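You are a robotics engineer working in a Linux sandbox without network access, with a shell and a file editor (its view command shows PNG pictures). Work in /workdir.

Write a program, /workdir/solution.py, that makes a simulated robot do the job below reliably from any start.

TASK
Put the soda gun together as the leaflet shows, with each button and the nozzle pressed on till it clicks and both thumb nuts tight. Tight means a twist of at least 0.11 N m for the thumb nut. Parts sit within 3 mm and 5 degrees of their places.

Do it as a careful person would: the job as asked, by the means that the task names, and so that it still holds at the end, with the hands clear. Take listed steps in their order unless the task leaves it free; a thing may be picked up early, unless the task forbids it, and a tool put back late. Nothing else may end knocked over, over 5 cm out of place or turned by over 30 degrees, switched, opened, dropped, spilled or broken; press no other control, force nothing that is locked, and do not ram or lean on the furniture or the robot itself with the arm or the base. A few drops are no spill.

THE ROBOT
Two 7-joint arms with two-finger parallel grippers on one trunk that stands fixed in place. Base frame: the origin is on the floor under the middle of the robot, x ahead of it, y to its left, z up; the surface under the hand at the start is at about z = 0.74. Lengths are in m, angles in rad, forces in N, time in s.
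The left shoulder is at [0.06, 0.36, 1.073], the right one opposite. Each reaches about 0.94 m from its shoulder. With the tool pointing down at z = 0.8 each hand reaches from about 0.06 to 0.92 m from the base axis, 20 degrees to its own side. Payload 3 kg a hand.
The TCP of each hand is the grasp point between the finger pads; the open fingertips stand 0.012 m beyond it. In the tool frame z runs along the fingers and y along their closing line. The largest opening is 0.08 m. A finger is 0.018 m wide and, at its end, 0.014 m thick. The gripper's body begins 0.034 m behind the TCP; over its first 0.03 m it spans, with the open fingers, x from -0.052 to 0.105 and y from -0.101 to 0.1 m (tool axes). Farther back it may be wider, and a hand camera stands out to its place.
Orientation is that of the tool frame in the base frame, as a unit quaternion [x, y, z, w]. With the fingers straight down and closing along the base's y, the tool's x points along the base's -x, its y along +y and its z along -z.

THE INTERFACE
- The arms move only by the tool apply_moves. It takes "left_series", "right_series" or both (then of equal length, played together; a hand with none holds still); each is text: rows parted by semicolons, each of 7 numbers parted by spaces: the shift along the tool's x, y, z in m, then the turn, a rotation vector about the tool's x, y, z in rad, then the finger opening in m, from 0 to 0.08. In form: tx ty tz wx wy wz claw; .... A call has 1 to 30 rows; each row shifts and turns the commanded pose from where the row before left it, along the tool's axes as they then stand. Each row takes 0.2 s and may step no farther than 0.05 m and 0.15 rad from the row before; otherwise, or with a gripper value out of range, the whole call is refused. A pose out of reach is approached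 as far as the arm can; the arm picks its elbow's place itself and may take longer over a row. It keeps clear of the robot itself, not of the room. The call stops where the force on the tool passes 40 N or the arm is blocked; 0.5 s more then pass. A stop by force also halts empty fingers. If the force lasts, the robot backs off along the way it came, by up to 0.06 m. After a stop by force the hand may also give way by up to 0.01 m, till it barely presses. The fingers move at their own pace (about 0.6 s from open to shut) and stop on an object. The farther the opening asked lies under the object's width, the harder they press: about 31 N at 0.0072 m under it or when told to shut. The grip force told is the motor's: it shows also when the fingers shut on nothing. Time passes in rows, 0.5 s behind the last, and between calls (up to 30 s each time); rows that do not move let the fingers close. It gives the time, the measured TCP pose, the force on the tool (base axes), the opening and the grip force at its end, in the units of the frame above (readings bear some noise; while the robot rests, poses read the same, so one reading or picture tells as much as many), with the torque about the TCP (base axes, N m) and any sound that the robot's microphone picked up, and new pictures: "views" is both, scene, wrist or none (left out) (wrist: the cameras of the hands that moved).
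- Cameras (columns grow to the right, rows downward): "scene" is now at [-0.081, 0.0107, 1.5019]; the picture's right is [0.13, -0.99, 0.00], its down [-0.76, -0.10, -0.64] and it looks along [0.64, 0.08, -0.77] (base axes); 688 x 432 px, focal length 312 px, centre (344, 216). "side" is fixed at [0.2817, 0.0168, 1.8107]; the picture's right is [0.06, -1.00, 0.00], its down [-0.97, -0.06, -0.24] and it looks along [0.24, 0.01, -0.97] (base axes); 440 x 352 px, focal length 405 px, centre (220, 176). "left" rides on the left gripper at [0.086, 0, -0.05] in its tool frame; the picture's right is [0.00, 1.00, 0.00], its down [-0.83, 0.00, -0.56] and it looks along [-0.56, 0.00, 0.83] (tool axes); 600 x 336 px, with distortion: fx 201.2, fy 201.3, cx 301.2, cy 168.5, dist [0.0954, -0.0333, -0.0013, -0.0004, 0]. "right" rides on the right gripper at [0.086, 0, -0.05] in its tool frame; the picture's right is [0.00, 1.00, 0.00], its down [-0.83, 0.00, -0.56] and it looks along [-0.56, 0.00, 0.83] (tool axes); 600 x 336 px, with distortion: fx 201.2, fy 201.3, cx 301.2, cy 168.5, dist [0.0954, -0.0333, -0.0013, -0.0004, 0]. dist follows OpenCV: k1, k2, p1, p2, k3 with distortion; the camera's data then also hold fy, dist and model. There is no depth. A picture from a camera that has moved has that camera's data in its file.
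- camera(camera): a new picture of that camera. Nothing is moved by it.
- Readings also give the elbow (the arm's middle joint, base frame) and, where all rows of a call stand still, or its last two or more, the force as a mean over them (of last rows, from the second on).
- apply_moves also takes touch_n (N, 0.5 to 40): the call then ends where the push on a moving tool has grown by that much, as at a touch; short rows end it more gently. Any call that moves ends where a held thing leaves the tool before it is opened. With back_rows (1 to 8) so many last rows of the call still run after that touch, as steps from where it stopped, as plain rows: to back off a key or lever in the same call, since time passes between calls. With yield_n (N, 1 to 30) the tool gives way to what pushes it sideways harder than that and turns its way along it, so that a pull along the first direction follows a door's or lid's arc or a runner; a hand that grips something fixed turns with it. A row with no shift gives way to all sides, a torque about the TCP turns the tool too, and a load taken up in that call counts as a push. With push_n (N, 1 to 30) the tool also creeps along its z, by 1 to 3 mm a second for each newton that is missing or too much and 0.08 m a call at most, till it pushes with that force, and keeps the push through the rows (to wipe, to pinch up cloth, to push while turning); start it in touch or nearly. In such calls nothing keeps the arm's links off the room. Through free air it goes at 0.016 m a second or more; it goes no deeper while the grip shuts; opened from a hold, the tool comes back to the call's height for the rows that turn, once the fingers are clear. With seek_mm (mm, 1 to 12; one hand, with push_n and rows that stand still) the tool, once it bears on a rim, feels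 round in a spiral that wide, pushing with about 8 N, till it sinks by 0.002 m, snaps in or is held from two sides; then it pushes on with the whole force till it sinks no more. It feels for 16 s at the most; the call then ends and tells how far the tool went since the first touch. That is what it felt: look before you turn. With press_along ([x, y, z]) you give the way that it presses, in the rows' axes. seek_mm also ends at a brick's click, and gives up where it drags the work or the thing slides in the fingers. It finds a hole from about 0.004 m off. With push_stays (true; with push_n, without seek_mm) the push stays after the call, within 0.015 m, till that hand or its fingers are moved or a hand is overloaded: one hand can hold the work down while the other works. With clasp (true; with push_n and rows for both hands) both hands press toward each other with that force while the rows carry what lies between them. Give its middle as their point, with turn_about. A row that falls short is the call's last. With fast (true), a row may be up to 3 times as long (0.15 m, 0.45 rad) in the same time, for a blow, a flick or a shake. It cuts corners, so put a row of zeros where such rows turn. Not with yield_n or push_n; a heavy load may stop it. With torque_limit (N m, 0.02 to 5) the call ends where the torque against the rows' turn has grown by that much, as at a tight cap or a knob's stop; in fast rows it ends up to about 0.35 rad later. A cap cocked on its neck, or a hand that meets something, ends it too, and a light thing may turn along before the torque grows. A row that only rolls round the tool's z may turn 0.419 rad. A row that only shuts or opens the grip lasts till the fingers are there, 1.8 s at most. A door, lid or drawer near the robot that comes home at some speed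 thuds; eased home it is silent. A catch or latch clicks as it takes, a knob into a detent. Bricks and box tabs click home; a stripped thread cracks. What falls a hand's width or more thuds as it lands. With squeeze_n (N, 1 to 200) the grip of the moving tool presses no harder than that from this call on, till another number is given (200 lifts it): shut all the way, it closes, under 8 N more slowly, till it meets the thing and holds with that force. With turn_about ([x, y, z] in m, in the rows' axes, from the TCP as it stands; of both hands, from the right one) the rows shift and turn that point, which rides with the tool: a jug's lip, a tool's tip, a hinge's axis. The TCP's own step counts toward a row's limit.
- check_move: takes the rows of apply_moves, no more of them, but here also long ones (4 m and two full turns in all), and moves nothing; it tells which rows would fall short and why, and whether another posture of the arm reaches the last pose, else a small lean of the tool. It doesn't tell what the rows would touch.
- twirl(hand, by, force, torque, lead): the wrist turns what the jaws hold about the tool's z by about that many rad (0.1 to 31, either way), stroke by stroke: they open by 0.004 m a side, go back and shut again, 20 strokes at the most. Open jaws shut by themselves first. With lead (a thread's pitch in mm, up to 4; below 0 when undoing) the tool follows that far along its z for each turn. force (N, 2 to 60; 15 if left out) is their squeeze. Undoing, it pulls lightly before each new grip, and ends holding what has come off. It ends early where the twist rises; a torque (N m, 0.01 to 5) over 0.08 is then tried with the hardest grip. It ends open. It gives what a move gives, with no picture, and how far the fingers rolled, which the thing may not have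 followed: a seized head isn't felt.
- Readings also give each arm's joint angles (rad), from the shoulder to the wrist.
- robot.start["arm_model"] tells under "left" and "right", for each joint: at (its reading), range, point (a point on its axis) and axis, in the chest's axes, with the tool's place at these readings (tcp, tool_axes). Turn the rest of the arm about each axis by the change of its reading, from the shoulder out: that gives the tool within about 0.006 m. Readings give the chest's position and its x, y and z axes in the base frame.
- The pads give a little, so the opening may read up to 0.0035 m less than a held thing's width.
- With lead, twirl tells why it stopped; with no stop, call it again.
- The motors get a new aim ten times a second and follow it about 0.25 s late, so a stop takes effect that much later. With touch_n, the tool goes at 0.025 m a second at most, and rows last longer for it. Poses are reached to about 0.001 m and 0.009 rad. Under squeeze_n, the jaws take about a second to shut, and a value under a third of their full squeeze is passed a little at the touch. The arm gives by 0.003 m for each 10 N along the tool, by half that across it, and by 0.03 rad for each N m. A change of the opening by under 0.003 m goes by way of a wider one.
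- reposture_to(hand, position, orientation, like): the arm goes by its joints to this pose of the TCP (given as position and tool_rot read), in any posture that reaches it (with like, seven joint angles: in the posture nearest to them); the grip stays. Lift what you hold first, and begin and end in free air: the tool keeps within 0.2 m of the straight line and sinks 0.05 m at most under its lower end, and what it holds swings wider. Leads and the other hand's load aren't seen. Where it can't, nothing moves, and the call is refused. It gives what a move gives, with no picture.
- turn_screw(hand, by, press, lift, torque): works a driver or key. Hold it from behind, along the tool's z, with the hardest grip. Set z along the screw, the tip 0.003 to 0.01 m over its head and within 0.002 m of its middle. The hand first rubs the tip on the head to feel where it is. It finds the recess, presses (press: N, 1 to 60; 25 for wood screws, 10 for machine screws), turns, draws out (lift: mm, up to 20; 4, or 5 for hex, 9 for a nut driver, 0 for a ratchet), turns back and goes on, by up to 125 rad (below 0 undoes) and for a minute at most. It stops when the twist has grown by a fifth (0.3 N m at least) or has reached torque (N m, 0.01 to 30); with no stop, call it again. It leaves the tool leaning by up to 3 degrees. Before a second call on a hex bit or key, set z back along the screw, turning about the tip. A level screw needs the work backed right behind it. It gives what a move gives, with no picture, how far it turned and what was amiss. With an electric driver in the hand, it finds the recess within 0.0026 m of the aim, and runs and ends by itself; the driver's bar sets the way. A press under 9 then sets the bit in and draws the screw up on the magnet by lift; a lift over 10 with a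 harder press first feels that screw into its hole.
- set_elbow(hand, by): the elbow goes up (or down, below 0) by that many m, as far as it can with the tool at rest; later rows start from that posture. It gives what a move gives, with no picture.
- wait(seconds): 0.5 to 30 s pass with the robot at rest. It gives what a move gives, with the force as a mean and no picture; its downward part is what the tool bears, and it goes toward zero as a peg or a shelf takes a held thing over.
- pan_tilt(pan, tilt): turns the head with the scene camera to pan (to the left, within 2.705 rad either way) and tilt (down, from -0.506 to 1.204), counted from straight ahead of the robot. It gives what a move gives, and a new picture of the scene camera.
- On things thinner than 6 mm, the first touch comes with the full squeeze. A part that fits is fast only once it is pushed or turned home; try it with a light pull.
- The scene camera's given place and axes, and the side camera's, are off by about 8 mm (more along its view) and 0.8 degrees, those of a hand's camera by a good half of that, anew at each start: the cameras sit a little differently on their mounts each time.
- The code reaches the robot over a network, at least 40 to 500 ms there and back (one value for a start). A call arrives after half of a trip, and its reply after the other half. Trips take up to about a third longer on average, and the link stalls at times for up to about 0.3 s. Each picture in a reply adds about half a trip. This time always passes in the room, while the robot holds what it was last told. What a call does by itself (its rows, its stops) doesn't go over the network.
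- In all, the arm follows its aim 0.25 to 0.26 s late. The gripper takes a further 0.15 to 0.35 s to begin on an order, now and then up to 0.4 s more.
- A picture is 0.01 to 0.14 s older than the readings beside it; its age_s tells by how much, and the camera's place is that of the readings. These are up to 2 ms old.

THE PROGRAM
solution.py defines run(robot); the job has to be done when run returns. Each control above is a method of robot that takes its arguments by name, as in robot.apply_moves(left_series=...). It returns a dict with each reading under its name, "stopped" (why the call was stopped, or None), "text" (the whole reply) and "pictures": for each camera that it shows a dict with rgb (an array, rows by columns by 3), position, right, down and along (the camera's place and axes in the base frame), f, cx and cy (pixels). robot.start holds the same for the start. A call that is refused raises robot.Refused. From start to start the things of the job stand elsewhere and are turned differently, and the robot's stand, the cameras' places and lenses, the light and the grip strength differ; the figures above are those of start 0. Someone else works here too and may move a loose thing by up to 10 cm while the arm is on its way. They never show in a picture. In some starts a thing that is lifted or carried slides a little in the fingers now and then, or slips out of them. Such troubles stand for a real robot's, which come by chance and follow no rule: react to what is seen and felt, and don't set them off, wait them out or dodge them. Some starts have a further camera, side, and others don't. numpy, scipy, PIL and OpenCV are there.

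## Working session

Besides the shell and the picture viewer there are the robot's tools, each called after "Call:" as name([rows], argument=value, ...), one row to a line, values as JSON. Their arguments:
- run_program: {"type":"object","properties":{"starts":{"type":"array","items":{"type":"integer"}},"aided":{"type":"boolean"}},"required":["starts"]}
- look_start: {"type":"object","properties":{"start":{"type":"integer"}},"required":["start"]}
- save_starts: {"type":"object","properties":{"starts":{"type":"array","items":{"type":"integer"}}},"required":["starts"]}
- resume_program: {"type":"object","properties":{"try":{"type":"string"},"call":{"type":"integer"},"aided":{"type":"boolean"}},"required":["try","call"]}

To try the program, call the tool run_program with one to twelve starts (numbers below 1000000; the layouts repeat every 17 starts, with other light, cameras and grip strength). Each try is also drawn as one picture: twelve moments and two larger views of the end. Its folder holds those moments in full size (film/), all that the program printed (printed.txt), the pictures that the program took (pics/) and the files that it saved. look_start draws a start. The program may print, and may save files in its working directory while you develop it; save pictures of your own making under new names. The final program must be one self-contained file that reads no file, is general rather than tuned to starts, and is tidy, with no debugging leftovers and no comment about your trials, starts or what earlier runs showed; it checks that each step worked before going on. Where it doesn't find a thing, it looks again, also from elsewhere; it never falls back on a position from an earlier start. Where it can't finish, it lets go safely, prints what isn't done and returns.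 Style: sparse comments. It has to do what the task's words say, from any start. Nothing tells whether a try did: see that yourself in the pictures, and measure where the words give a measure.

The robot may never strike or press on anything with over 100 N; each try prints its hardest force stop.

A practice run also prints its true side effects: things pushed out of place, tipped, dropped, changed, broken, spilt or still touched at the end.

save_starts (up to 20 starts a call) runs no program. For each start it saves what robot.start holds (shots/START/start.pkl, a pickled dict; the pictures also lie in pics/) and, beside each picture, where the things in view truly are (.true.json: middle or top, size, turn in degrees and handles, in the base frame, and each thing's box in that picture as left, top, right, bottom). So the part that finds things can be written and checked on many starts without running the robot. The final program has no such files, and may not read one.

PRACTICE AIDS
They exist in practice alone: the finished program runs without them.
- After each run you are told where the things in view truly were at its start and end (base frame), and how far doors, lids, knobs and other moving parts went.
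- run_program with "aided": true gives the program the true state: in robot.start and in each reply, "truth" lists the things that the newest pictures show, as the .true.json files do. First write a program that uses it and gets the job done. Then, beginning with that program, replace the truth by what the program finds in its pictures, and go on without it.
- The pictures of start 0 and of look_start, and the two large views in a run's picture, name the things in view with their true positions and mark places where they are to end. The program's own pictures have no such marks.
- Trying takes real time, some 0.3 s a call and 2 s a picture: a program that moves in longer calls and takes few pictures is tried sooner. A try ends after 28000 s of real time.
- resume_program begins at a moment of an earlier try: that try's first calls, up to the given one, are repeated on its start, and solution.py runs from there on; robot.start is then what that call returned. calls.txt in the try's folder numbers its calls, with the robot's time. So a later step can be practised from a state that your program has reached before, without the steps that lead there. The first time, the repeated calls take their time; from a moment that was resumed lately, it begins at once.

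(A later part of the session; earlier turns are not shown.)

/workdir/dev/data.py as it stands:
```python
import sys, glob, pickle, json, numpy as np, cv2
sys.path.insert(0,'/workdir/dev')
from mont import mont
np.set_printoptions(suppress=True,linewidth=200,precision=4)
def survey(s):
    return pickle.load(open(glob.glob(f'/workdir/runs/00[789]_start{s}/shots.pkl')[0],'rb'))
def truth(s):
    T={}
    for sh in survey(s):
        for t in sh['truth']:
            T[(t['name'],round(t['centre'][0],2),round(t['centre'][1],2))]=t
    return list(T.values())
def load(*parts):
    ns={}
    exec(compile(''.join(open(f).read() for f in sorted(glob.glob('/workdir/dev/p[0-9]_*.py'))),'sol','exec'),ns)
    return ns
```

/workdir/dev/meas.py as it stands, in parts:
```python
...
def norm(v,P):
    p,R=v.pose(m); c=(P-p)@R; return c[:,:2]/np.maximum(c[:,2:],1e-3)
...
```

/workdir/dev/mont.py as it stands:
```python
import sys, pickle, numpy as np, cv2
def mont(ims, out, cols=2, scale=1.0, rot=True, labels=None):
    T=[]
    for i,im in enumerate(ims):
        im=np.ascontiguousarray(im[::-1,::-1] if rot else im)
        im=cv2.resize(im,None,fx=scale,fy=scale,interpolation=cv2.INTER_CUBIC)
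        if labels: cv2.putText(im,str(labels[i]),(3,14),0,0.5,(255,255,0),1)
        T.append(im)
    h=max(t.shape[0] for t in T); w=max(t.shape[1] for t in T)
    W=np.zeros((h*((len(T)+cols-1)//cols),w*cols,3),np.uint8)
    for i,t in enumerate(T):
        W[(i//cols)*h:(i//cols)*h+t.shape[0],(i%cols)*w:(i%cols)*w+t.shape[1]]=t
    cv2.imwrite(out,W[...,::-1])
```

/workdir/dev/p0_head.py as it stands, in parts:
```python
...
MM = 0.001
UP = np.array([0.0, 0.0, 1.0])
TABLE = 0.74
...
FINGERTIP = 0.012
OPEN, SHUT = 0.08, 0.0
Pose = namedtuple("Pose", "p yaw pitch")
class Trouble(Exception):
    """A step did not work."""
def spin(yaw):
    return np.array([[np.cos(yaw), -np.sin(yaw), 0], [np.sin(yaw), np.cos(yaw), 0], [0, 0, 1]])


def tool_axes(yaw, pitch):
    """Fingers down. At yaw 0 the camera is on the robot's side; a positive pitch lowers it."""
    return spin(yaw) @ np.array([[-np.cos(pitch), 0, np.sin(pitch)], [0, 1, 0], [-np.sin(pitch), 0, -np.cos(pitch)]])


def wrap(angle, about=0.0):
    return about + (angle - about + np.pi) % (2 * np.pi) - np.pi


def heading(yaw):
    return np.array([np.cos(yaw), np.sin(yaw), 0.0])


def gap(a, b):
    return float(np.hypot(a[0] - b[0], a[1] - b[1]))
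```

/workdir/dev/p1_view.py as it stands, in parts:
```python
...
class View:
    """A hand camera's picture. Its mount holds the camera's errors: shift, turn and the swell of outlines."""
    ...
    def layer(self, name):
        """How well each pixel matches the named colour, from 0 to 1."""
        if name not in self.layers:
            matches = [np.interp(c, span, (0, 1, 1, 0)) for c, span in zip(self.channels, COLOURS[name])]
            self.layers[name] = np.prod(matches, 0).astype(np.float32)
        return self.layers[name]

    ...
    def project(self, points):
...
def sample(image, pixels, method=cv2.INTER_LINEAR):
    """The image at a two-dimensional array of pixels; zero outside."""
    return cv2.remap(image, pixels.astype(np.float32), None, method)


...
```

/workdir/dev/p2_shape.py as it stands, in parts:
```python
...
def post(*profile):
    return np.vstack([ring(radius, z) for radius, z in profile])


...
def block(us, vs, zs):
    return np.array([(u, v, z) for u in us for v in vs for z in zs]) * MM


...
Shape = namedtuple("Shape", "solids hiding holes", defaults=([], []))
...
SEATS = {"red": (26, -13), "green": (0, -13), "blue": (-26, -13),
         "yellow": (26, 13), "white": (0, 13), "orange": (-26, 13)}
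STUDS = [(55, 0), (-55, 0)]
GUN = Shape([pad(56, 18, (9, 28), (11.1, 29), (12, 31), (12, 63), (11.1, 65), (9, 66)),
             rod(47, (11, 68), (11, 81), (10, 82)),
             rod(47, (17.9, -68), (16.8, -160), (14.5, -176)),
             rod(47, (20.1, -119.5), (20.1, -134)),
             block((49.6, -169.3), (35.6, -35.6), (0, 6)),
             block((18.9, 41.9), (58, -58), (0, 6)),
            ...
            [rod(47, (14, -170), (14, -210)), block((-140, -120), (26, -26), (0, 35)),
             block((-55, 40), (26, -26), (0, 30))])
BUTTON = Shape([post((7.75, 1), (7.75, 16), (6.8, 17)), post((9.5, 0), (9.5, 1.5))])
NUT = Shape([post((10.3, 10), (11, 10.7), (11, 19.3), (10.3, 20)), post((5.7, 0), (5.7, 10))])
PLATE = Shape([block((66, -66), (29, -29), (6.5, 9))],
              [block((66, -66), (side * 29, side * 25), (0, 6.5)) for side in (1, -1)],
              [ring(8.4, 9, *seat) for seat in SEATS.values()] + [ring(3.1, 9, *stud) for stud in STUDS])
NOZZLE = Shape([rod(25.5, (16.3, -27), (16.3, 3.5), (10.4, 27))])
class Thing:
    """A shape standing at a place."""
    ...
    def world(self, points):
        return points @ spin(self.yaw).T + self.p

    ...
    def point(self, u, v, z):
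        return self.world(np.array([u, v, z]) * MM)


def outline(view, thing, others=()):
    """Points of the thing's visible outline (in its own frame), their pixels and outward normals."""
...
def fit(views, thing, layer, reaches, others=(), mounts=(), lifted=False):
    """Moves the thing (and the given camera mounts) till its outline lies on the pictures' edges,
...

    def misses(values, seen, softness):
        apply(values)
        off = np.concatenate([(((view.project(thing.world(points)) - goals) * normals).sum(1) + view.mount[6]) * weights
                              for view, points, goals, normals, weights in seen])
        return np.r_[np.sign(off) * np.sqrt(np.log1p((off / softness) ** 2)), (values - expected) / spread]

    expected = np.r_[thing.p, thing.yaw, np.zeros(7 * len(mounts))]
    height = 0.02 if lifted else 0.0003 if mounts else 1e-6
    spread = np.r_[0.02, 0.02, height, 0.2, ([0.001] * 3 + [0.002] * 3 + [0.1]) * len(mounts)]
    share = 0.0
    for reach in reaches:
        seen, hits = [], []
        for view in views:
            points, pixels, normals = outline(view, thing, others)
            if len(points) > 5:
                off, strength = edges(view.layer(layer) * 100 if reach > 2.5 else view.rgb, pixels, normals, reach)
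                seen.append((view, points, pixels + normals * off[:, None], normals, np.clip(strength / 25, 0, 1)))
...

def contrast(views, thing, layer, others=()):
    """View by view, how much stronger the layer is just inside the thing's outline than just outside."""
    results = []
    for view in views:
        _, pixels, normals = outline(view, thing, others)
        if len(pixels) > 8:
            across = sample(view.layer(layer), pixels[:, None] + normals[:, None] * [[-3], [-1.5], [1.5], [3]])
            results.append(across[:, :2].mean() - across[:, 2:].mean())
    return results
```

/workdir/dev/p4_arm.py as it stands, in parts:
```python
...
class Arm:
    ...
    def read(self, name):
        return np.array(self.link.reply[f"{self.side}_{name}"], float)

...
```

```bash
cd /workdir && cat > dev/p3_find.py <<'E'


# ---------------------------------------------------------------- finding things

CELL = 0.002


def grid_over(xs, ys):
    return np.dstack(np.meshgrid(np.arange(*xs, CELL), np.arange(*ys, CELL), 0.0, indexing="ij"))


GRID = grid_over((0.3, 1.06), (-0.54, 0.7))


def from_above(views, layer, height, grid=GRID):
    """Each view's layer on a level plane over the table, masked where it is not seen."""
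    maps = []
    for view in views:
        pixels = view.project(grid + UP * (TABLE + height))
        maps.append(np.where(sample(view.clear, pixels) > 0.99, sample(view.layer(layer), pixels), np.nan))
    return np.ma.masked_invalid(maps)


def heights_of(things, grid=GRID):
    """How high the things stand over the table, cell by cell."""
    heights = np.zeros(grid.shape[:2], np.float32)
    solids = [thing.world(solid) for thing in things for solid in thing.shape.solids + thing.shape.hiding]
    for solid in sorted(solids, key=lambda points: points[:, 2].max()):
        corners = (solid - grid[0, 0])[:, 1::-1] / CELL * 16
        cv2.fillConvexPoly(heights, cv2.convexHull(corners.astype(np.int32)), solid[:, 2].max() - TABLE, shift=4)
    return heights


def distance_to(cells):
    return cv2.distanceTransform(np.uint8(~cells), cv2.DIST_L2, 3) * CELL


def stencil(shape, yaw):
    """Weights that set the shape's footprint against a band around it."""
    half = int(np.linalg.norm(np.vstack(shape.solids)[:, :2], axis=1).max() / CELL) + 7
    inside = np.zeros((2 * half + 1,) * 2, np.uint8)
    for index, solid in enumerate(shape.solids + shape.holes):
        corners = ((solid @ spin(yaw).T)[:, 1::-1] / CELL + half) * 16
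        cv2.fillConvexPoly(inside, cv2.convexHull(corners.astype(np.int32)), int(index < len(shape.solids)), shift=4)
    band = (inside == 0) & (distance_to(inside > 0) <= 0.009)
    return (inside / inside.sum() - band / band.sum()).astype(np.float32)


def peaks(image, shape, yaws, grid=GRID):
    """The few places where the shape's footprint stands out most in a map: (score, place, yaw)."""
    scores = np.array([cv2.filter2D(image.astype(np.float32), -1, stencil(shape, yaw)) for yaw in yaws])
    best = scores.max(0)
    cells = np.argwhere((best == ndimage.maximum_filter(best, 11)) & (best > 0.15))
    cells = sorted(map(tuple, cells), key=lambda cell: -best[cell])[:4]
    return [(best[cell], grid[cell] + UP * TABLE, yaws[scores[:, cell[0], cell[1]].argmax()]) for cell in cells]


def find_gun(views):
    maps = from_above(views, "grey", 0.047)
    image = maps.min(0).filled(0) * (maps.count(0) > 2)
    best, rating = None, 0.08
    for score, place, yaw in peaks(image, Shape(GUN.solids[:4]), np.radians(np.arange(0, 360, 5))):
        gun = Thing(GUN, place, yaw)
        score *= fit(views, gun, "grey", (10, 8, 6, 4, 3, 2.5))
        if score > rating:
            best, rating = gun, score
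    return best


def find_part(views, kind, others, clutter, grid=GRID):
    """The best match for a part of that kind, by its colour and its outline; None if there is no fair one."""
    shape, height, yaws = SEARCHES.get(kind, (BUTTON, 0.01, [0]))
    maps = from_above(views, kind, height, grid)
    image = maps.sum(0).filled(0) / np.maximum(maps.count(0), min(len(views), 3))
    image[heights_of(others, grid) > 0] = 0
    best, rating = None, 0.08
    for score, place, yaw in peaks(image, shape, yaws, grid):
        if clutter[tuple(np.clip((place - GRID[0, 0])[:2] // CELL, 0, np.array(clutter.shape) - 1).astype(int))] > 0:
            continue
        for start in (yaw, yaw + np.pi) if kind == "nozzle" else (yaw,):
            thing = Thing(shape, place, start)
            share = fit(views, thing, kind, (4, 3, 2, 1.5), others)
            match = score * contrast(views, thing, kind, others) * (share if len(yaws) > 1 else 1)
            DEBUG.append((kind, round(float(score), 2), round(float(share), 2), round(float(match), 2), thing.p[:2].round(4).tolist()))
            if match > rating and gap(thing.p, place) < 0.012:
                best, rating = thing, match
    return best


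DEBUG = []
SEARCHES = {"nut": (NUT, 0.015, [0]),
            "plate": (PLATE, 0.009, np.radians(np.arange(0, 180, 5))),
            "nozzle": (NOZZLE, 0.026, np.radians(np.arange(0, 360, 10)))}


def map_clutter(views, known):
    """Heights of all else on the table: leaflets, which lean back from their front edge, and small things."""
    unknown = (distance_to(heights_of(known) > 0) > 0.022) & (GRID[..., 0] > 0.4)
    paper = (from_above(views, "plate", 0.0).mean(0).filled(0) > 0.6) & (heights_of(known) == 0) & (GRID[..., 0] > 0.6)
    behind = np.maximum.accumulate(ndimage.binary_opening(paper, np.ones((3, 40))), 0)
    solid = from_above(views, "wood", 0.03).max(0).filled(1) < 0.4
    solid = ndimage.binary_opening(solid & unknown & (distance_to(behind) > 0.04), np.ones((5, 5)))
    return np.maximum(np.minimum(1.4 * CELL * np.cumsum(behind, 0), 0.27), 0.07 * (distance_to(solid) < 0.008))
E
python3 - <<'E'
p='/workdir/dev/p2_shape.py'; s=open(p).read()
a=s.index("def contrast")
s=s[:a]+'''def contrast(views, thing, layer, others=()):
    """How much stronger the layer is just inside the thing's outline than just outside."""
    results = []
    for view in views:
        _, pixels, normals = outline(view, thing, others)
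        if len(pixels) > max(8, 0.4 * len(outline(view, thing)[0])):
            across = sample(view.layer(layer), pixels[:, None] + normals[:, None] * [[-3], [-1.5], [1.5], [3]])
            results.append(across[:, :2].mean() - across[:, 2:].mean())
    return sum(results) / max(len(results), min(len(views), 3))
'''
s=s.replace("height = 0.02 if lifted else 0.0003 if mounts else 1e-6\n    spread = np.r_[0.02, 0.02, height, 0.2,","spread = np.r_[0.02, 0.02, 0.02 if lifted else 1e-6, 0.2,")
s=s.replace("block((-55, 40), (26, -26), (0, 30))])","block((-55, 40), (26, -26), (0, 30))] + [post((2.6, 67), (2.6, 82)) + [u * MM, 0, 0] for u, _ in STUDS])")
open(p,'w').write(s)
E
cat > dev/t10.py <<'E'
from data import *
S=load(); globals().update(S)
G=pickle.load(open('dev/guns.pkl','rb')); ims=[]; out={}
for s in range(17,34):
    p,yaw,M=G[s]; T=truth(s); gun=Thing(GUN,p,yaw)
    Vs=[View(sh['pic'],.08,M[sh['side']]) for sh in survey(s)]
    P={}; cl=np.zeros(GRID.shape[:2])
    for n in ('nozzle','plate'): P[n]=find_part(Vs,n,[gun,*P.values()],cl)
    cl=map_clutter(Vs,[gun,*P.values()])
    for n in (*SEATS,'first nut','second nut'):
        t=find_part(Vs,n.split()[-1],[gun,*P.values()],cl)
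        if t: P[n]=t
    print(s,{n:round(min(gap(t.p,q['centre']) for q in T if n.split()[-1] in q['name'] and 'dasher' not in q['name'])*1e3) for n,t in P.items()})
    out[s]=(gun.p,gun.yaw,{n:(t.p,t.yaw) for n,t in P.items()},cl)
    im=np.dstack([np.sqrt(cl/.27)*255,np.sqrt(heights_of([gun,*P.values()])/.09)*255,cl*0]).astype(np.uint8)
    for q in T:
        if q['name']=='leaflet':
            c=Thing(None,q['centre'],np.radians(q['yaw'])).world(block((210,-210),(96.5,-96.5),(0,)))
            cv2.polylines(im,[cv2.convexHull(((c-GRID[0,0])[:,1::-1]/CELL).astype(np.int32))],True,(255,255,255))
    ims.append(im)
pickle.dump(out,open('dev/scenes.pkl','wb'))
mont(ims,'v/a.png',4,.56,labels=list(range(17,34)))
E
python3 dev/t10.py
```

```text
17 {'nozzle': 2, 'plate': 2, 'red': 3, 'green': 2, 'blue': 3, 'yellow': 3, 'white': 2, 'orange': 4, 'first nut': 1, 'second nut': 2}
18 {'nozzle': 2, 'plate': 2, 'red': 1, 'green': 3, 'blue': 1, 'yellow': 2, 'white': 2, 'orange': 1, 'first nut': 2, 'second nut': 3}
19 {'nozzle': 3, 'plate': 2, 'red': 1, 'green': 3, 'blue': 1, 'yellow': 2, 'white': 1, 'orange': 2, 'first nut': 1, 'second nut': 2}
20 {'nozzle': 3, 'plate': 3, 'red': 3, 'green': 4, 'blue': 3, 'yellow': 5, 'white': 4, 'orange': 5, 'first nut': 3, 'second nut': 4}
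21 {'nozzle': 4, 'plate': 4, 'red': 5, 'green': 4, 'blue': 4, 'yellow': 3, 'white': 4, 'orange': 4, 'first nut': 4, 'second nut': 4}
22 {'nozzle': 3, 'plate': 1, 'red': 3, 'green': 2, 'blue': 2, 'yellow': 1, 'white': 2, 'orange': 1, 'first nut': 1, 'second nut': 2}
23 {'nozzle': 1, 'plate': 2, 'red': 1, 'green': 2, 'blue': 1, 'yellow': 2, 'white': 2, 'orange': 2, 'first nut': 2, 'second nut': 1}
24 {'nozzle': 2, 'plate': 2, 'red': 0, 'green': 3, 'blue': 2, 'yellow': 3, 'white': 2, 'orange': 2, 'first nut': 3, 'second nut': 2}
25 {'nozzle': 4, 'plate': 4, 'red': 4, 'green': 3, 'blue': 3, 'yellow': 3, 'white': 4, 'orange': 2, 'first nut': 3, 'second nut': 3}
26 {'nozzle': 4, 'plate': 4, 'red': 3, 'green': 4, 'blue': 3, 'yellow': 5, 'white': 5, 'orange': 7, 'first nut': 4, 'second nut': 5}
27 {'nozzle': 3, 'plate': 1, 'red': 1, 'green': 1, 'blue': 2, 'yellow': 2, 'white': 2, 'orange': 1, 'first nut': 1, 'second nut': 2}
28 {'nozzle': 2, 'plate': 2, 'red': 3, 'green': 1, 'blue': 2, 'yellow': 1, 'white': 2, 'orange': 3, 'first nut': 2, 'second nut': 2}
29 {'nozzle': 5, 'plate': 4, 'red': 3, 'green': 4, 'blue': 5, 'yellow': 5, 'white': 5, 'orange': 6, 'first nut': 4, 'second nut': 5}
30 {'nozzle': 1, 'plate': 1, 'red': 1, 'green': 1, 'blue': 2, 'yellow': 3, 'white': 1, 'orange': 3, 'first nut': 1, 'second nut': 2}
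31 {'nozzle': 3, 'plate': 2, 'red': 3, 'blue': 2, 'yellow': 2, 'white': 2, 'orange': 3, 'first nut': 2, 'second nut': 1}
32 {'nozzle': 2, 'plate': 2, 'red': 3, 'green': 4, 'blue': 2, 'yellow': 3, 'white': 2, 'orange': 2, 'first nut': 2, 'second nut': 2}
33 {'nozzle': 2, 'plate': 2, 'red': 2, 'green': 3, 'blue': 2, 'yellow': 2, 'white': 3, 'orange': 1, 'first nut': 2, 'second nut': 2}
```

View /workdir/v/a.png

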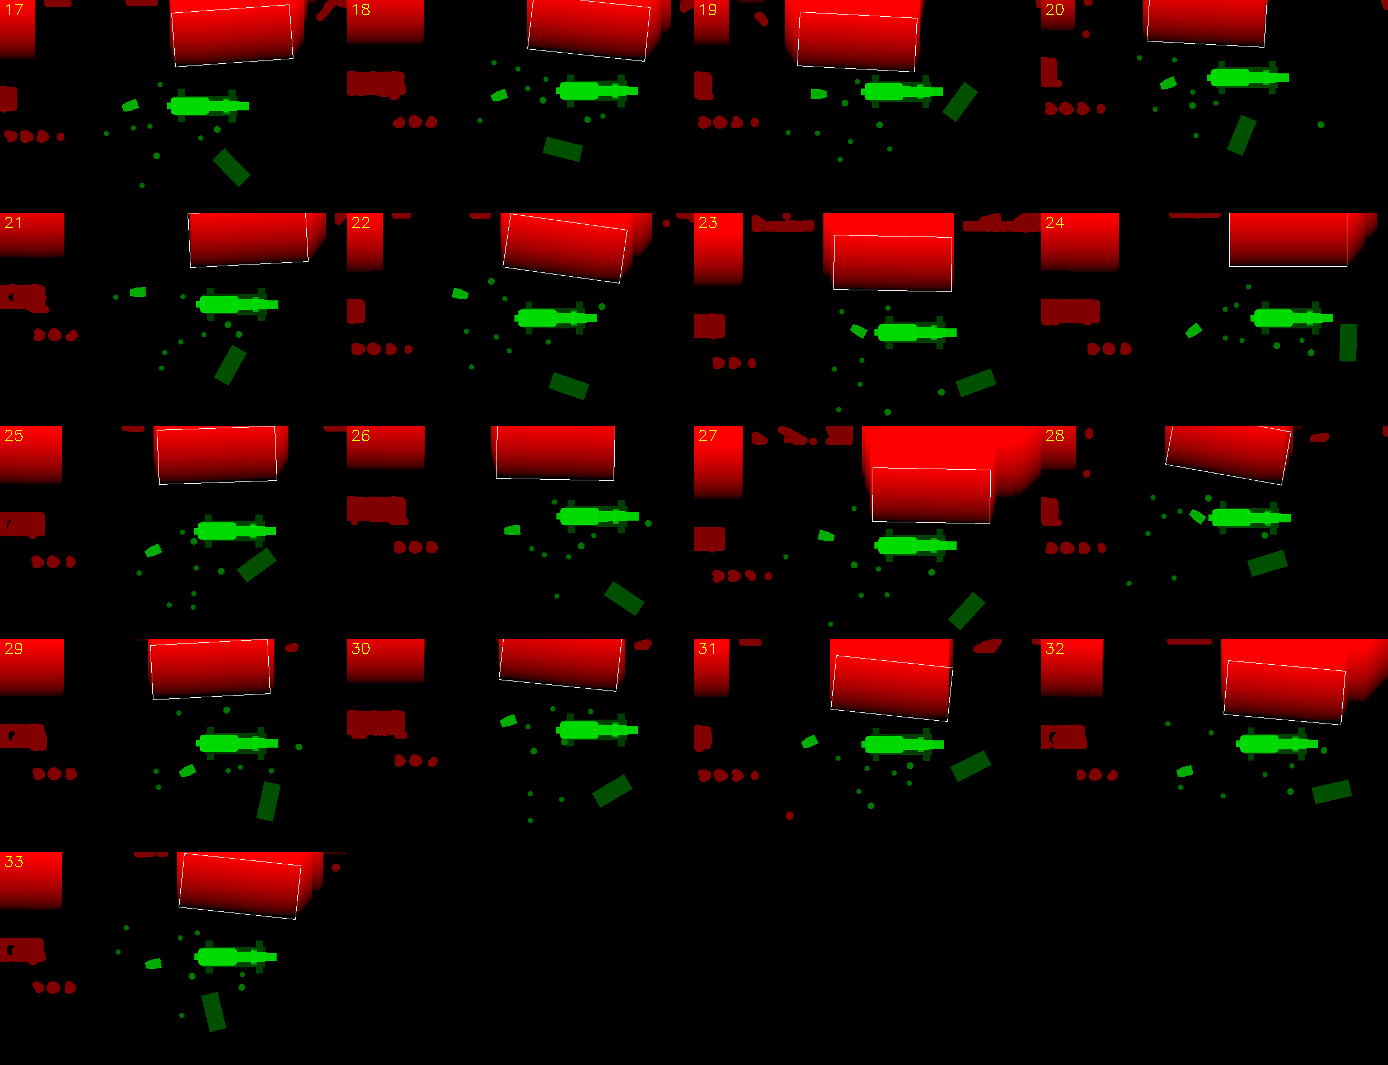

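```bash
cd /workdir && python3 - <<'E'
p='/workdir/dev/p3_find.py'; s=open(p).read()
a=s.index("def map_clutter")
s=s[:a]+'''def map_leaflets(views, gun):
    """Heights of the leaflets, which lean back from their front edge."""
    paper = from_above(views, "plate", 0.0).mean(0).filled(0) > 0.6
    paper = ndimage.binary_opening(paper & (heights_of([gun]) == 0) & (GRID[..., 0] > 0.6), np.ones((3, 75)))
    return np.minimum(1.4 * CELL * np.cumsum(np.maximum.accumulate(paper, 0), 0), 0.27)


def map_strangers(views, known):
    """Heights of whatever stands on the table apart from the known cells."""
    solid = from_above(views, "wood", 0.03).max(0).filled(1) < 0.6
    solid = ndimage.binary_opening(solid & (distance_to(known) > 0.035) & (GRID[..., 0] > 0.4), np.ones((3, 3)))
    return 0.07 * (distance_to(solid) < 0.008)
'''
s=s.replace("best, rating = None, 0.08\n    for score, place, yaw in peaks(image, shape, yaws, grid):","best, rating = None, 0.12\n    for score, place, yaw in peaks(image, shape, yaws, grid):")
open(p,'w').write(s)
E
cat > dev/p4_arm.py <<'E'


# ---------------------------------------------------------------- arms

STILL = np.zeros(6)


class Link:
    """The robot and its newest reply."""

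    def __init__(self, robot):
        self.robot, self.reply = robot, robot.start

    def call(self, name, **arguments):
        try:
            self.reply = getattr(self.robot, name)(**arguments)
        except self.robot.Refused as refusal:
            raise Trouble(f"refused: {refusal}") from refusal
        return self.reply


class Arm:
    """One arm, steered from its measured pose."""

    def __init__(self, link, side):
        self.link, self.side = link, side
        self.sign = 1 if side == "left" else -1
        self.shoulder = np.array([0.06, 0.36 * self.sign, 1.073])
        self.rest = Pose(np.array([0.34, 0.38 * self.sign, 1.06]), 0.0, 0.0)
        self.claw = OPEN
        self.mount = np.zeros(7)
        self.offset, self.skew = np.zeros(3), np.eye(3)

    def read(self, name):
        return np.array(self.link.reply[f"{self.side}_{name}"], float)

    @property
    def at(self):
        return self.read("position") + self.offset

    @property
    def axes(self):
        return self.skew @ Rotation.from_quat(self.read("tool_rot")).as_matrix()

    @property
    def width(self):
        return float(self.read("gripper_width"))

    @property
    def pose(self):
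        axes = self.axes
        wrist_yaw = self.bearing(self.at) + self.sign * self.read("joint angles")[6]
        yaw = wrap(np.arctan2(-axes[0, 1], axes[1, 1]), wrist_yaw)
        return Pose(self.at, yaw, float(np.arctan2(-axes[2, 0], -axes[2, 2])))

    def bearing(self, p):
        return float(np.arctan2(p[1] - self.shoulder[1], p[0] - self.shoulder[0]))

    def twist(self, pose):
        """About what the last joint reads in that pose; it goes from -3.65 to 2.08."""
        return wrap(self.sign * (pose.yaw - self.bearing(pose.p)), -np.pi / 4)

    def spare_reach(self, pose):
        fingers = tool_axes(pose.yaw, pose.pitch)[:, 2]
        flange = pose.p - 0.207 * fingers - self.shoulder
        along = flange @ fingers
        return 0.719 - np.hypot(along, np.linalg.norm(flange - along * fingers) - 0.088)

    def within_reach(self, pose):
        """The pose, drawn toward the shoulder as far as needed."""
        return pose._replace(p=pose.p + heading(self.bearing(pose.p)) * min(self.spare_reach(pose) - 0.02, 0))

    def way_to(self, goal, step):
        start = self.pose
        turn = self.bearing(goal.p) + self.sign * self.twist(goal) - start.yaw
        count = int(np.linalg.norm(goal.p - start.p) / step + np.hypot(turn, goal.pitch - start.pitch) / 0.13) + 1
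        return [Pose(start.p + share * (goal.p - start.p), start.yaw + share * turn,
                     start.pitch + share * (goal.pitch - start.pitch)) for share in np.arange(1, count + 1) / count]

    def play(self, rows, **options):
        series = "; ".join(" ".join(f"{v:.5f}" for v in (*row, self.claw)) for row in rows)
        return self.link.call("apply_moves", **{f"{self.side}_series": series}, **options)

    def move(self, goal, step=0.04, **options):
        """Goes in a straight line and comes to rest."""
        at, axes, rows = self.at, self.axes, []
        for pose in self.way_to(goal, step):
            ahead = tool_axes(pose.yaw, pose.pitch)
            rows.append([*axes.T @ (pose.p - at), *Rotation.from_matrix(axes.T @ ahead).as_rotvec()])
            at, axes = pose.p, ahead
        rows.append(STILL)
        for first in range(0, len(rows), 30):
            stopped = self.play(rows[first:first + 30], **options)["stopped"]
            if stopped:
                raise Trouble(f"the {self.side} arm was stopped: {stopped}")

    def miss(self, goal):
        turn = Rotation.from_matrix(self.axes.T @ tool_axes(goal.yaw, goal.pitch)).magnitude()
        return max(np.linalg.norm(goal.p - self.at), 0.06 * turn)

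    def go(self, goal, within=0.006, **options):
        """Moves, and corrects what is left."""
        for _ in range(8 if within < 0.002 else 3):
            if self.miss(goal) < within:
                return
            self.move(goal, **options)
        if self.miss(goal) > within + 0.002:
            raise Trouble(f"the {self.side} arm does not reach {goal.p.round(3)}")

    def set_claw(self, opening):
        self.claw = opening
        self.play([STILL])

    def look(self):
        picture = self.play([STILL], views="wrist")["pictures"].get(self.side)
        if picture is None:
            picture = self.link.robot.camera(camera=self.side)["pictures"][self.side]
        view = View(picture, self.width, self.mount)
        # A picture tells the pose more finely than the readings do.
        self.offset = view.tool_at - self.read("position")
        self.skew = view.tool_axes @ Rotation.from_quat(self.read("tool_rot")).as_matrix().T
        return view
E
cat > dev/p5_plan.py <<'E'


# ---------------------------------------------------------------- choosing grips

# How a part is held: the width read on it, the opening on the way to it, the TCP's place ahead of and over
# the part's foot, and the hand's pitch.
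Hold = namedtuple("Hold", "width opening ahead height pitch")
Plan = namedtuple("Plan", "arm hold take put")
PITCHES = (0, 0.1, -0.1, 0.2, -0.2, 0.3, -0.3, 0.4, -0.4, -0.5)


def holds_for(kind):
    if kind == "nozzle":
        return [Hold(0.0303, 0.056, 0.003, 0.0325, pitch) for pitch in (0.42, 0.36)]
    if kind == "plate":
        return [Hold(0.057, OPEN, ahead, 0.015 + 0.009 * abs(pitch), pitch)
                for pitch in PITCHES[:7] for ahead in (0, 0.02, -0.02)]
    if kind == "nut":
        return [Hold(0.021, 0.042, 0, 0.0185, pitch) for pitch in PITCHES]
    return [Hold(0.0145, 0.036, 0, 0.016 + 0.006 * abs(pitch), pitch) for pitch in PITCHES]


def yaws_for(kind, seated):
    """The hand's yaws against the part's. Over the gun a button is held aslant, between its neighbours."""
    if kind in ("nozzle", "plate"):
        return [np.pi] if kind == "nozzle" else [0, np.pi]
    return np.radians(np.arange(45, 360, 90) if seated and kind != "nut" else np.arange(0, 360, 10))


def hand_on(thing, hold, yaw):
    return Pose(thing.p + heading(yaw) * hold.ahead + UP * hold.height, yaw, hold.pitch)


def points_near(heights, p):
    cells = (np.linalg.norm(GRID[..., :2] - p[:2], axis=2) < 0.2) & (heights > 0)
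    cells[1::2] = cells[:, 1::2] = False
    tops = GRID[cells] + UP * (TABLE + heights[cells, None])
    points = np.vstack([tops - UP * depth for depth in (0, 0.02, 0.04)])
    return points[points[:, 2] > TABLE]


def clearance(points, pose, opening, inner=0.0):
    """The hand's distance from the points and of its body from the table."""
    axes = tool_axes(pose.yaw, pose.pitch)
    x, y, z = ((points - pose.p) @ axes).T
    least = 0.05
    for back, front, wide, lead in [(-0.009, 0.009, opening / 2 + 0.014, FINGERTIP),
                                    (-0.012, 0.012, opening / 2 + 0.03, -0.012),
                                    (-0.052, 0.105, 0.1, -0.034), (-0.06, 0.115, 0.105, -0.064)]:
        outside = np.array([np.maximum(back - x, x - front), abs(y) - wide, z - lead])
        distances = np.linalg.norm(np.maximum(outside, 0), axis=0) + np.minimum(outside.max(0), 0)
        least = distances.min(initial=least)
        if lead < 0:
            least = min(least, *(pose.p[2] + axes[2] @ (end, 0, lead) - TABLE for end in (back, front)))
    return least


def best_pose(arm, thing, hold, yaws, points, opening):
    """The most comfortable pose of that arm on the thing, and its cost; a cost of 1 or more rules it out."""
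    best = (np.inf, None)
    for yaw in yaws:
        pose = hand_on(thing, hold, thing.yaw + yaw)
        cost = (np.interp(arm.spare_reach(pose), (0.003, 0.008, 0.02, 0.06), (1, 0.4, 0.05, 0))
                + np.interp(arm.twist(pose), (-3.3, -2.6, -0.3, 1.5, 1.9), (1, 0.05, 0, 0.04, 1)))
        if cost < min(best[0], 1):
            cost += np.interp(clearance(points, pose, opening), (0.001, 0.004, 0.01, 0.025), (1, 0.4, 0.08, 0))
            best = min(best, (cost, pose), key=lambda pair: pair[0])
    return best


def choose_plan(arms, kind, part, target, heights, target_heights, seated):
    """The best way for one arm to bring the part to the target, and its cost."""
    around, beyond = points_near(heights, part.p), points_near(target_heights, target.p)
    best = (1.0, None)
    for hold in holds_for(kind):
        base = 0 if kind == "nozzle" else abs(hold.pitch) * (1.0 if seated else 0.5) + 3 * abs(hold.ahead)
        if kind == "nut" and seated and hold.pitch:
            continue
        for arm in arms:
            if base < best[0]:
                put_cost, put = best_pose(arm, target, hold, yaws_for(kind, seated), beyond, hold.opening)
                if base + put_cost < best[0]:
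                    take_cost, take = best_pose(arm, part, hold, yaws_for(kind, False), around, hold.opening)
                    if base + put_cost + take_cost < best[0]:
                        best = (base + put_cost + take_cost, Plan(arm, hold, take, put))
    return best


def seat_of(gun, name):
    """The part as it stands when it is home."""
    if name == "nozzle":
        return Thing(NOZZLE, gun.point(95, 0, 21.5), gun.yaw)
    if name == "plate":
        return Thing(PLATE, gun.point(0, 0, 66), gun.yaw)
    if name in SEATS:
        return Thing(BUTTON, gun.point(*SEATS[name], 67.5), gun.yaw)
    return Thing(NUT, gun.point(*STUDS[NUTS.index(name)], 75), gun.yaw)


NUTS = ["front nut", "rear nut"]
ORDER = [*SEATS, "plate", *NUTS, "nozzle"]
E
cat > dev/t11.py <<'E'
from data import *
import time
S=load(); globals().update(S)
G=pickle.load(open('dev/guns.pkl','rb')); ims=[]; out={}
for s in range(17,34):
    p,yaw,M=G[s]; T=truth(s); gun=Thing(GUN,p,yaw)
    Vs=[View(sh['pic'],.08,M[sh['side']]) for sh in survey(s)]
    P={}; cl=map_leaflets(Vs,gun)
    for n in ('nozzle','plate',*SEATS,*NUTS):
        t=find_part(Vs,n.split()[-1],[gun,*P.values()],cl)
        if t: P[n]=t
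    cl=np.maximum(cl,map_strangers(Vs,np.maximum(cl,heights_of([gun,*P.values()]))>0))
    e=[round(min(gap(t.p,q['centre']) for q in T if n.split()[-1] in q['name'] and 'dasher' not in q['name'])*1e3) for n,t in P.items()]
    print(s,len(e),max(e),end='; ')
    out[s]=(gun.p,gun.yaw,{n:(t.p,t.yaw) for n,t in P.items()},cl)
    im=np.dstack([np.sqrt(cl/.27)*255,np.sqrt(heights_of([gun,*P.values()])/.09)*255,cl*0]).astype(np.uint8)
    ims.append(im)
pickle.dump(out,open('dev/scenes.pkl','wb'))
mont(ims,'v/a.png',5,.42,labels=list(range(17,34)))
E
python3 dev/t11.py
cat > dev/t12.py <<'E'
from data import *
import time
S=load(); globals().update(S)
SC=pickle.load(open('dev/scenes.pkl','rb'))
arms=[Arm(None,'right'),Arm(None,'left')]
for s,(p,yaw,P,cl) in SC.items():
    t0=time.time()
    gun=Thing(GUN,p,yaw); fitted=[]
    L={n:Thing(seat_of(gun,n).shape,*v) for n,v in P.items()}
    line=f'{s} '
    for n in ORDER:
        part=L.pop(n); seat=seat_of(gun,n)
        H=np.maximum(cl,heights_of([gun,*fitted,*L.values()])); H2=np.maximum(cl,heights_of(L.values()))
        c,pl=choose_plan(arms,n.split()[-1],part,seat,H,H2,True)
        if pl is None or c>.3:
            c2,p2=choose_plan(arms,n.split()[-1],part,Thing(part.shape,[.5,0,.74],np.pi/2),H,H*0,False)
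            line+=f"{n[:3]}:{c:.2f}{pl and (pl.arm.side[0],pl.hold.pitch)}/relay {c2:.2f}{p2 and (p2.arm.side[0],p2.hold.pitch)} "
        else: line+=f"{n[:3]}:{pl.arm.side[0]}{pl.hold.pitch or ''} "
        fitted.append(seat)
    print(line,round(time.time()-t0,1))
E
echo; python3 dev/t12.py
```

```text
17 10 4; 18 10 3; 19 10 3; 20 10 5; 21 10 5; 22 10 3; 23 10 2; 24 10 3; 25 10 4; 26 10 7; 27 10 3; 28 10 3; 29 10 6; 30 9 3; 31 10 3; 32 10 4; 33 10 3; 
17 red:l gre:l blu:r yel:l whi:l ora:l pla:r fro:l rea:l noz:l0.36  0.3
18 red:1.00None/relay 0.51('l', -0.2) gre:0.80('l', 0.4)/relay 0.69('l', 0.3) blu:1.00None/relay 0.14('l', -0.1) yel:r whi:0.36('r', 0.2)/relay 0.20('l', 0.1) ora:0.64('l', 0.3)/relay 0.19('l', -0.2) pla:r fro:1.00None/relay 0.34('l', 0.2) rea:r noz:l0.36  1.0
19 red:l gre:1.00None/relay 1.00None blu:r yel:l whi:l ora:r pla:1.00None/relay 1.00None fro:l rea:r noz:0.71('l', 0.36)/relay 0.67('l', 0.36)  0.7
20 red:1.00None/relay 1.00None gre:l0.2 blu:0.31('l', 0.2)/relay 0.13('l', 0.1) yel:l whi:l0.1 ora:0.46('l', -0.1)/relay 0.18('l', 0) pla:l fro:1.00None/relay 0.00('r', 0) rea:1.00None/relay 0.08('l', 0) noz:l0.36  0.7
21 red:0.44('l', 0.2)/relay 0.31('l', 0.2) gre:r blu:r yel:l0.1 whi:r ora:r pla:r fro:1.00None/relay 0.50('r', 0.4) rea:r noz:l0.36  0.6
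22 red:l gre:l blu:l yel:l whi:l ora:r0.1 pla:r fro:1.00None/relay 0.38('r', -0.4) rea:l noz:l0.36  0.5
23 red:l gre:l-0.1 blu:r yel:l whi:r ora:1.00None/relay 1.00None pla:r fro:r rea:l noz:l0.42  0.8
24 red:0.37('r', 0.2)/relay 0.26('r', 0.3) gre:0.50('l', 0.1)/relay 0.10('l', -0.1) blu:r yel:l whi:0.53('r', -0.2)/relay 0.43('r', -0.2) ora:r pla:r fro:r rea:r noz:l0.36  0.8
25 red:0.68('r', -0.5)/relay 0.40('r', -0.5) gre:r blu:r yel:r whi:l ora:l pla:l0.1 fro:r rea:1.00None/relay 1.00None noz:l0.36  0.8
26 red:r gre:r blu:1.00None/relay 1.00None yel:r whi:0.70('r', 0.4)/relay 0.65('r', 0.4) ora:r pla:r fro:1.00None/relay 0.37('r', -0.5) rea:r noz:l0.36  0.8
27 red:l0.1 gre:r blu:r yel:0.39('l', 0)/relay 0.39('l', 0) whi:r ora:0.48('l', -0.4)/relay 0.25('l', -0.4) pla:l fro:r rea:l noz:l0.36  0.7
28 red:l gre:l0.1 blu:l yel:l whi:l ora:l pla:l fro:1.00None/relay 1.00None rea:1.00None/relay 1.00None noz:l0.42  0.6
29 red:0.34('r', 0)/relay 0.34('r', 0) gre:r blu:r0.1 yel:l whi:0.32('l', 0.2)/relay 0.22('l', 0.2) ora:l pla:r fro:r rea:1.00None/relay 0.67('r', -0.3) noz:l0.36  0.9Traceback (most recent call last):
  File "/workdir/dev/t12.py", line 12, in <module>
    part=L.pop(n); seat=seat_of(gun,n)
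KeyError: 'orange'
```

View /workdir/v/a.png

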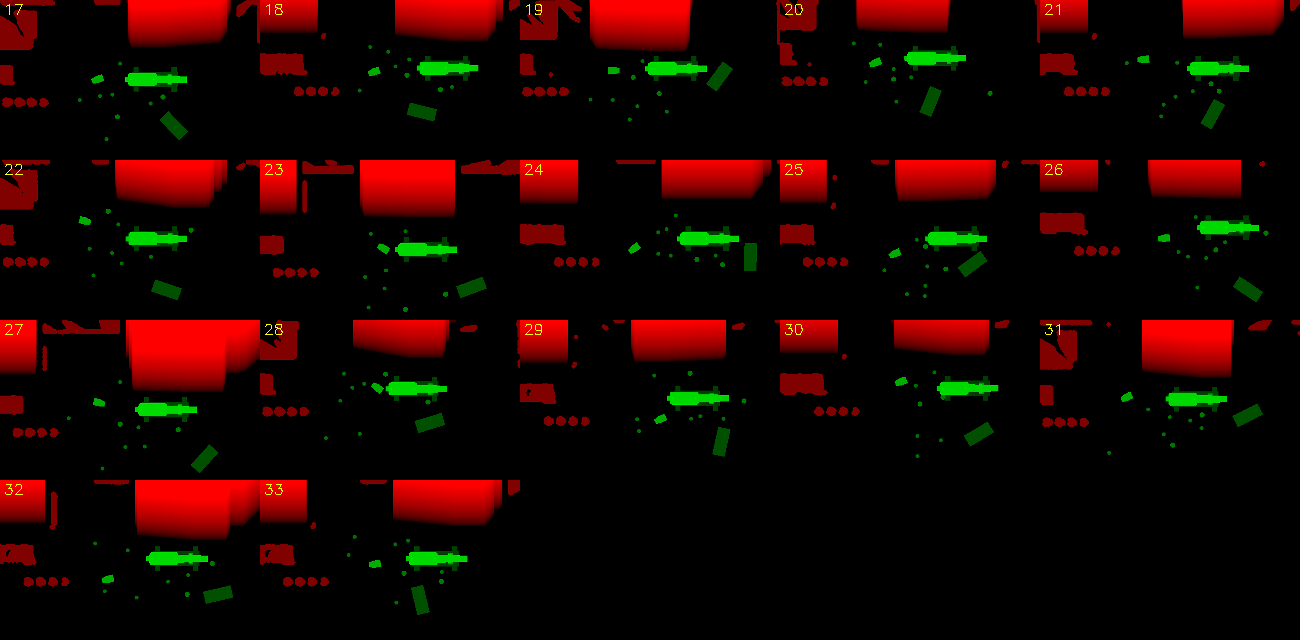

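```bash
cd /workdir && cat > dev/e7.py <<'E'

import pickle
def run(robot):
    link = Link(robot)
    L, R = Arm(link, 'left'), Arm(link, 'right')
    out = []
    R.go(Pose(np.array([0.5, -0.08, 1.0]), 0, 0))
    L.go(Pose(np.array([0.5, 0.17, 1.07]), -np.pi/2, 0.75))
    for yaw, pitch, w in [(0, 0, .08), (0, 0, .036), (0.785, 0, .036), (1.57, 0, .036), (1.57, 0, .08), (1.57, 0, 0.0145), (1.57, 1.2, .036), (0, 0, .036), (-0.785, 0, .036), (-1.4, 0, .036)]:
        R.claw = w
        R.move(Pose(np.array([0.5, -0.08 + 0.06 * (pitch > 0), 1.0]), yaw, pitch))
        R.play([STILL] * 3)
        v = L.look()
        out.append(dict(pic=link.reply['pictures']['left'], width=R.width, at=R.at, axes=R.axes))
    pickle.dump(out, open('shots.pkl', 'wb'))
E
cat dev/p[0-5]_*.py dev/e7.py > solution.py
```

```text
(no output)
```

Call:
run_program(starts=[17])

```text
start 17: the program ran to its end; ended at 46 s after 32 calls; force stops 0; side effects: none; picture: runs/010_start17/film.png
truly, at the start (base frame, m): button plate middle [0.462, -0.129, 0.744], turned 44.0 degrees; red button middle [0.605, 0.223, 0.748], turned -165.0 degrees; green button middle [0.584, 0.318, 0.748], turned -169.0 degrees; blue button middle [0.399, 0.192, 0.748], turned -44.0 degrees; yellow button middle [0.61, 0.161, 0.748], turned 143.0 degrees; white button middle [0.568, -0.019, 0.748], turned -17.0 degrees; orange button middle [0.761, 0.128, 0.748], turned 58.0 degrees; thumb nut middle [0.504, 0.139, 0.75], turned 176.0 degrees; thumb nut middle [0.598, -0.077, 0.75], turned 75.0 degrees; nozzle middle [0.682, 0.234, 0.765], turned -167.0 degrees; nozzle rest middle [0.686, 0.226, 0.747], turned -69.0 degrees; yellow dasher middle [0.573, 0.493, 0.776], turned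 90.0 degrees; dust cap middle [0.658, 0.505, 0.75], turned 90.0 degrees; red dasher middle [0.573, 0.551, 0.776], turned 90.0 degrees; leaflet middle [0.932, -0.13, 0.873], turned -86.0 degrees; dust cap middle [0.718, 0.505, 0.75], turned 90.0 degrees
truly, at the end (base frame, m): button plate middle [0.462, -0.129, 0.744], turned 44.0 degrees; green button middle [0.584, 0.318, 0.748], turned -169.0 degrees; blue button middle [0.399, 0.192, 0.748], turned -44.0 degrees; yellow button middle [0.61, 0.161, 0.748], turned 143.0 degrees; white button middle [0.568, -0.019, 0.748], turned -17.0 degrees; orange button middle [0.761, 0.128, 0.748], turned 58.0 degrees; thumb nut middle [0.504, 0.139, 0.75], turned 176.0 degrees; thumb nut middle [0.598, -0.077, 0.75], turned 75.0 degrees; nozzle middle [0.682, 0.234, 0.765], turned -167.0 degrees; nozzle rest middle [0.686, 0.226, 0.747], turned -69.0 degrees; yellow dasher middle [0.573, 0.493, 0.776], turned 90.0 degrees
```

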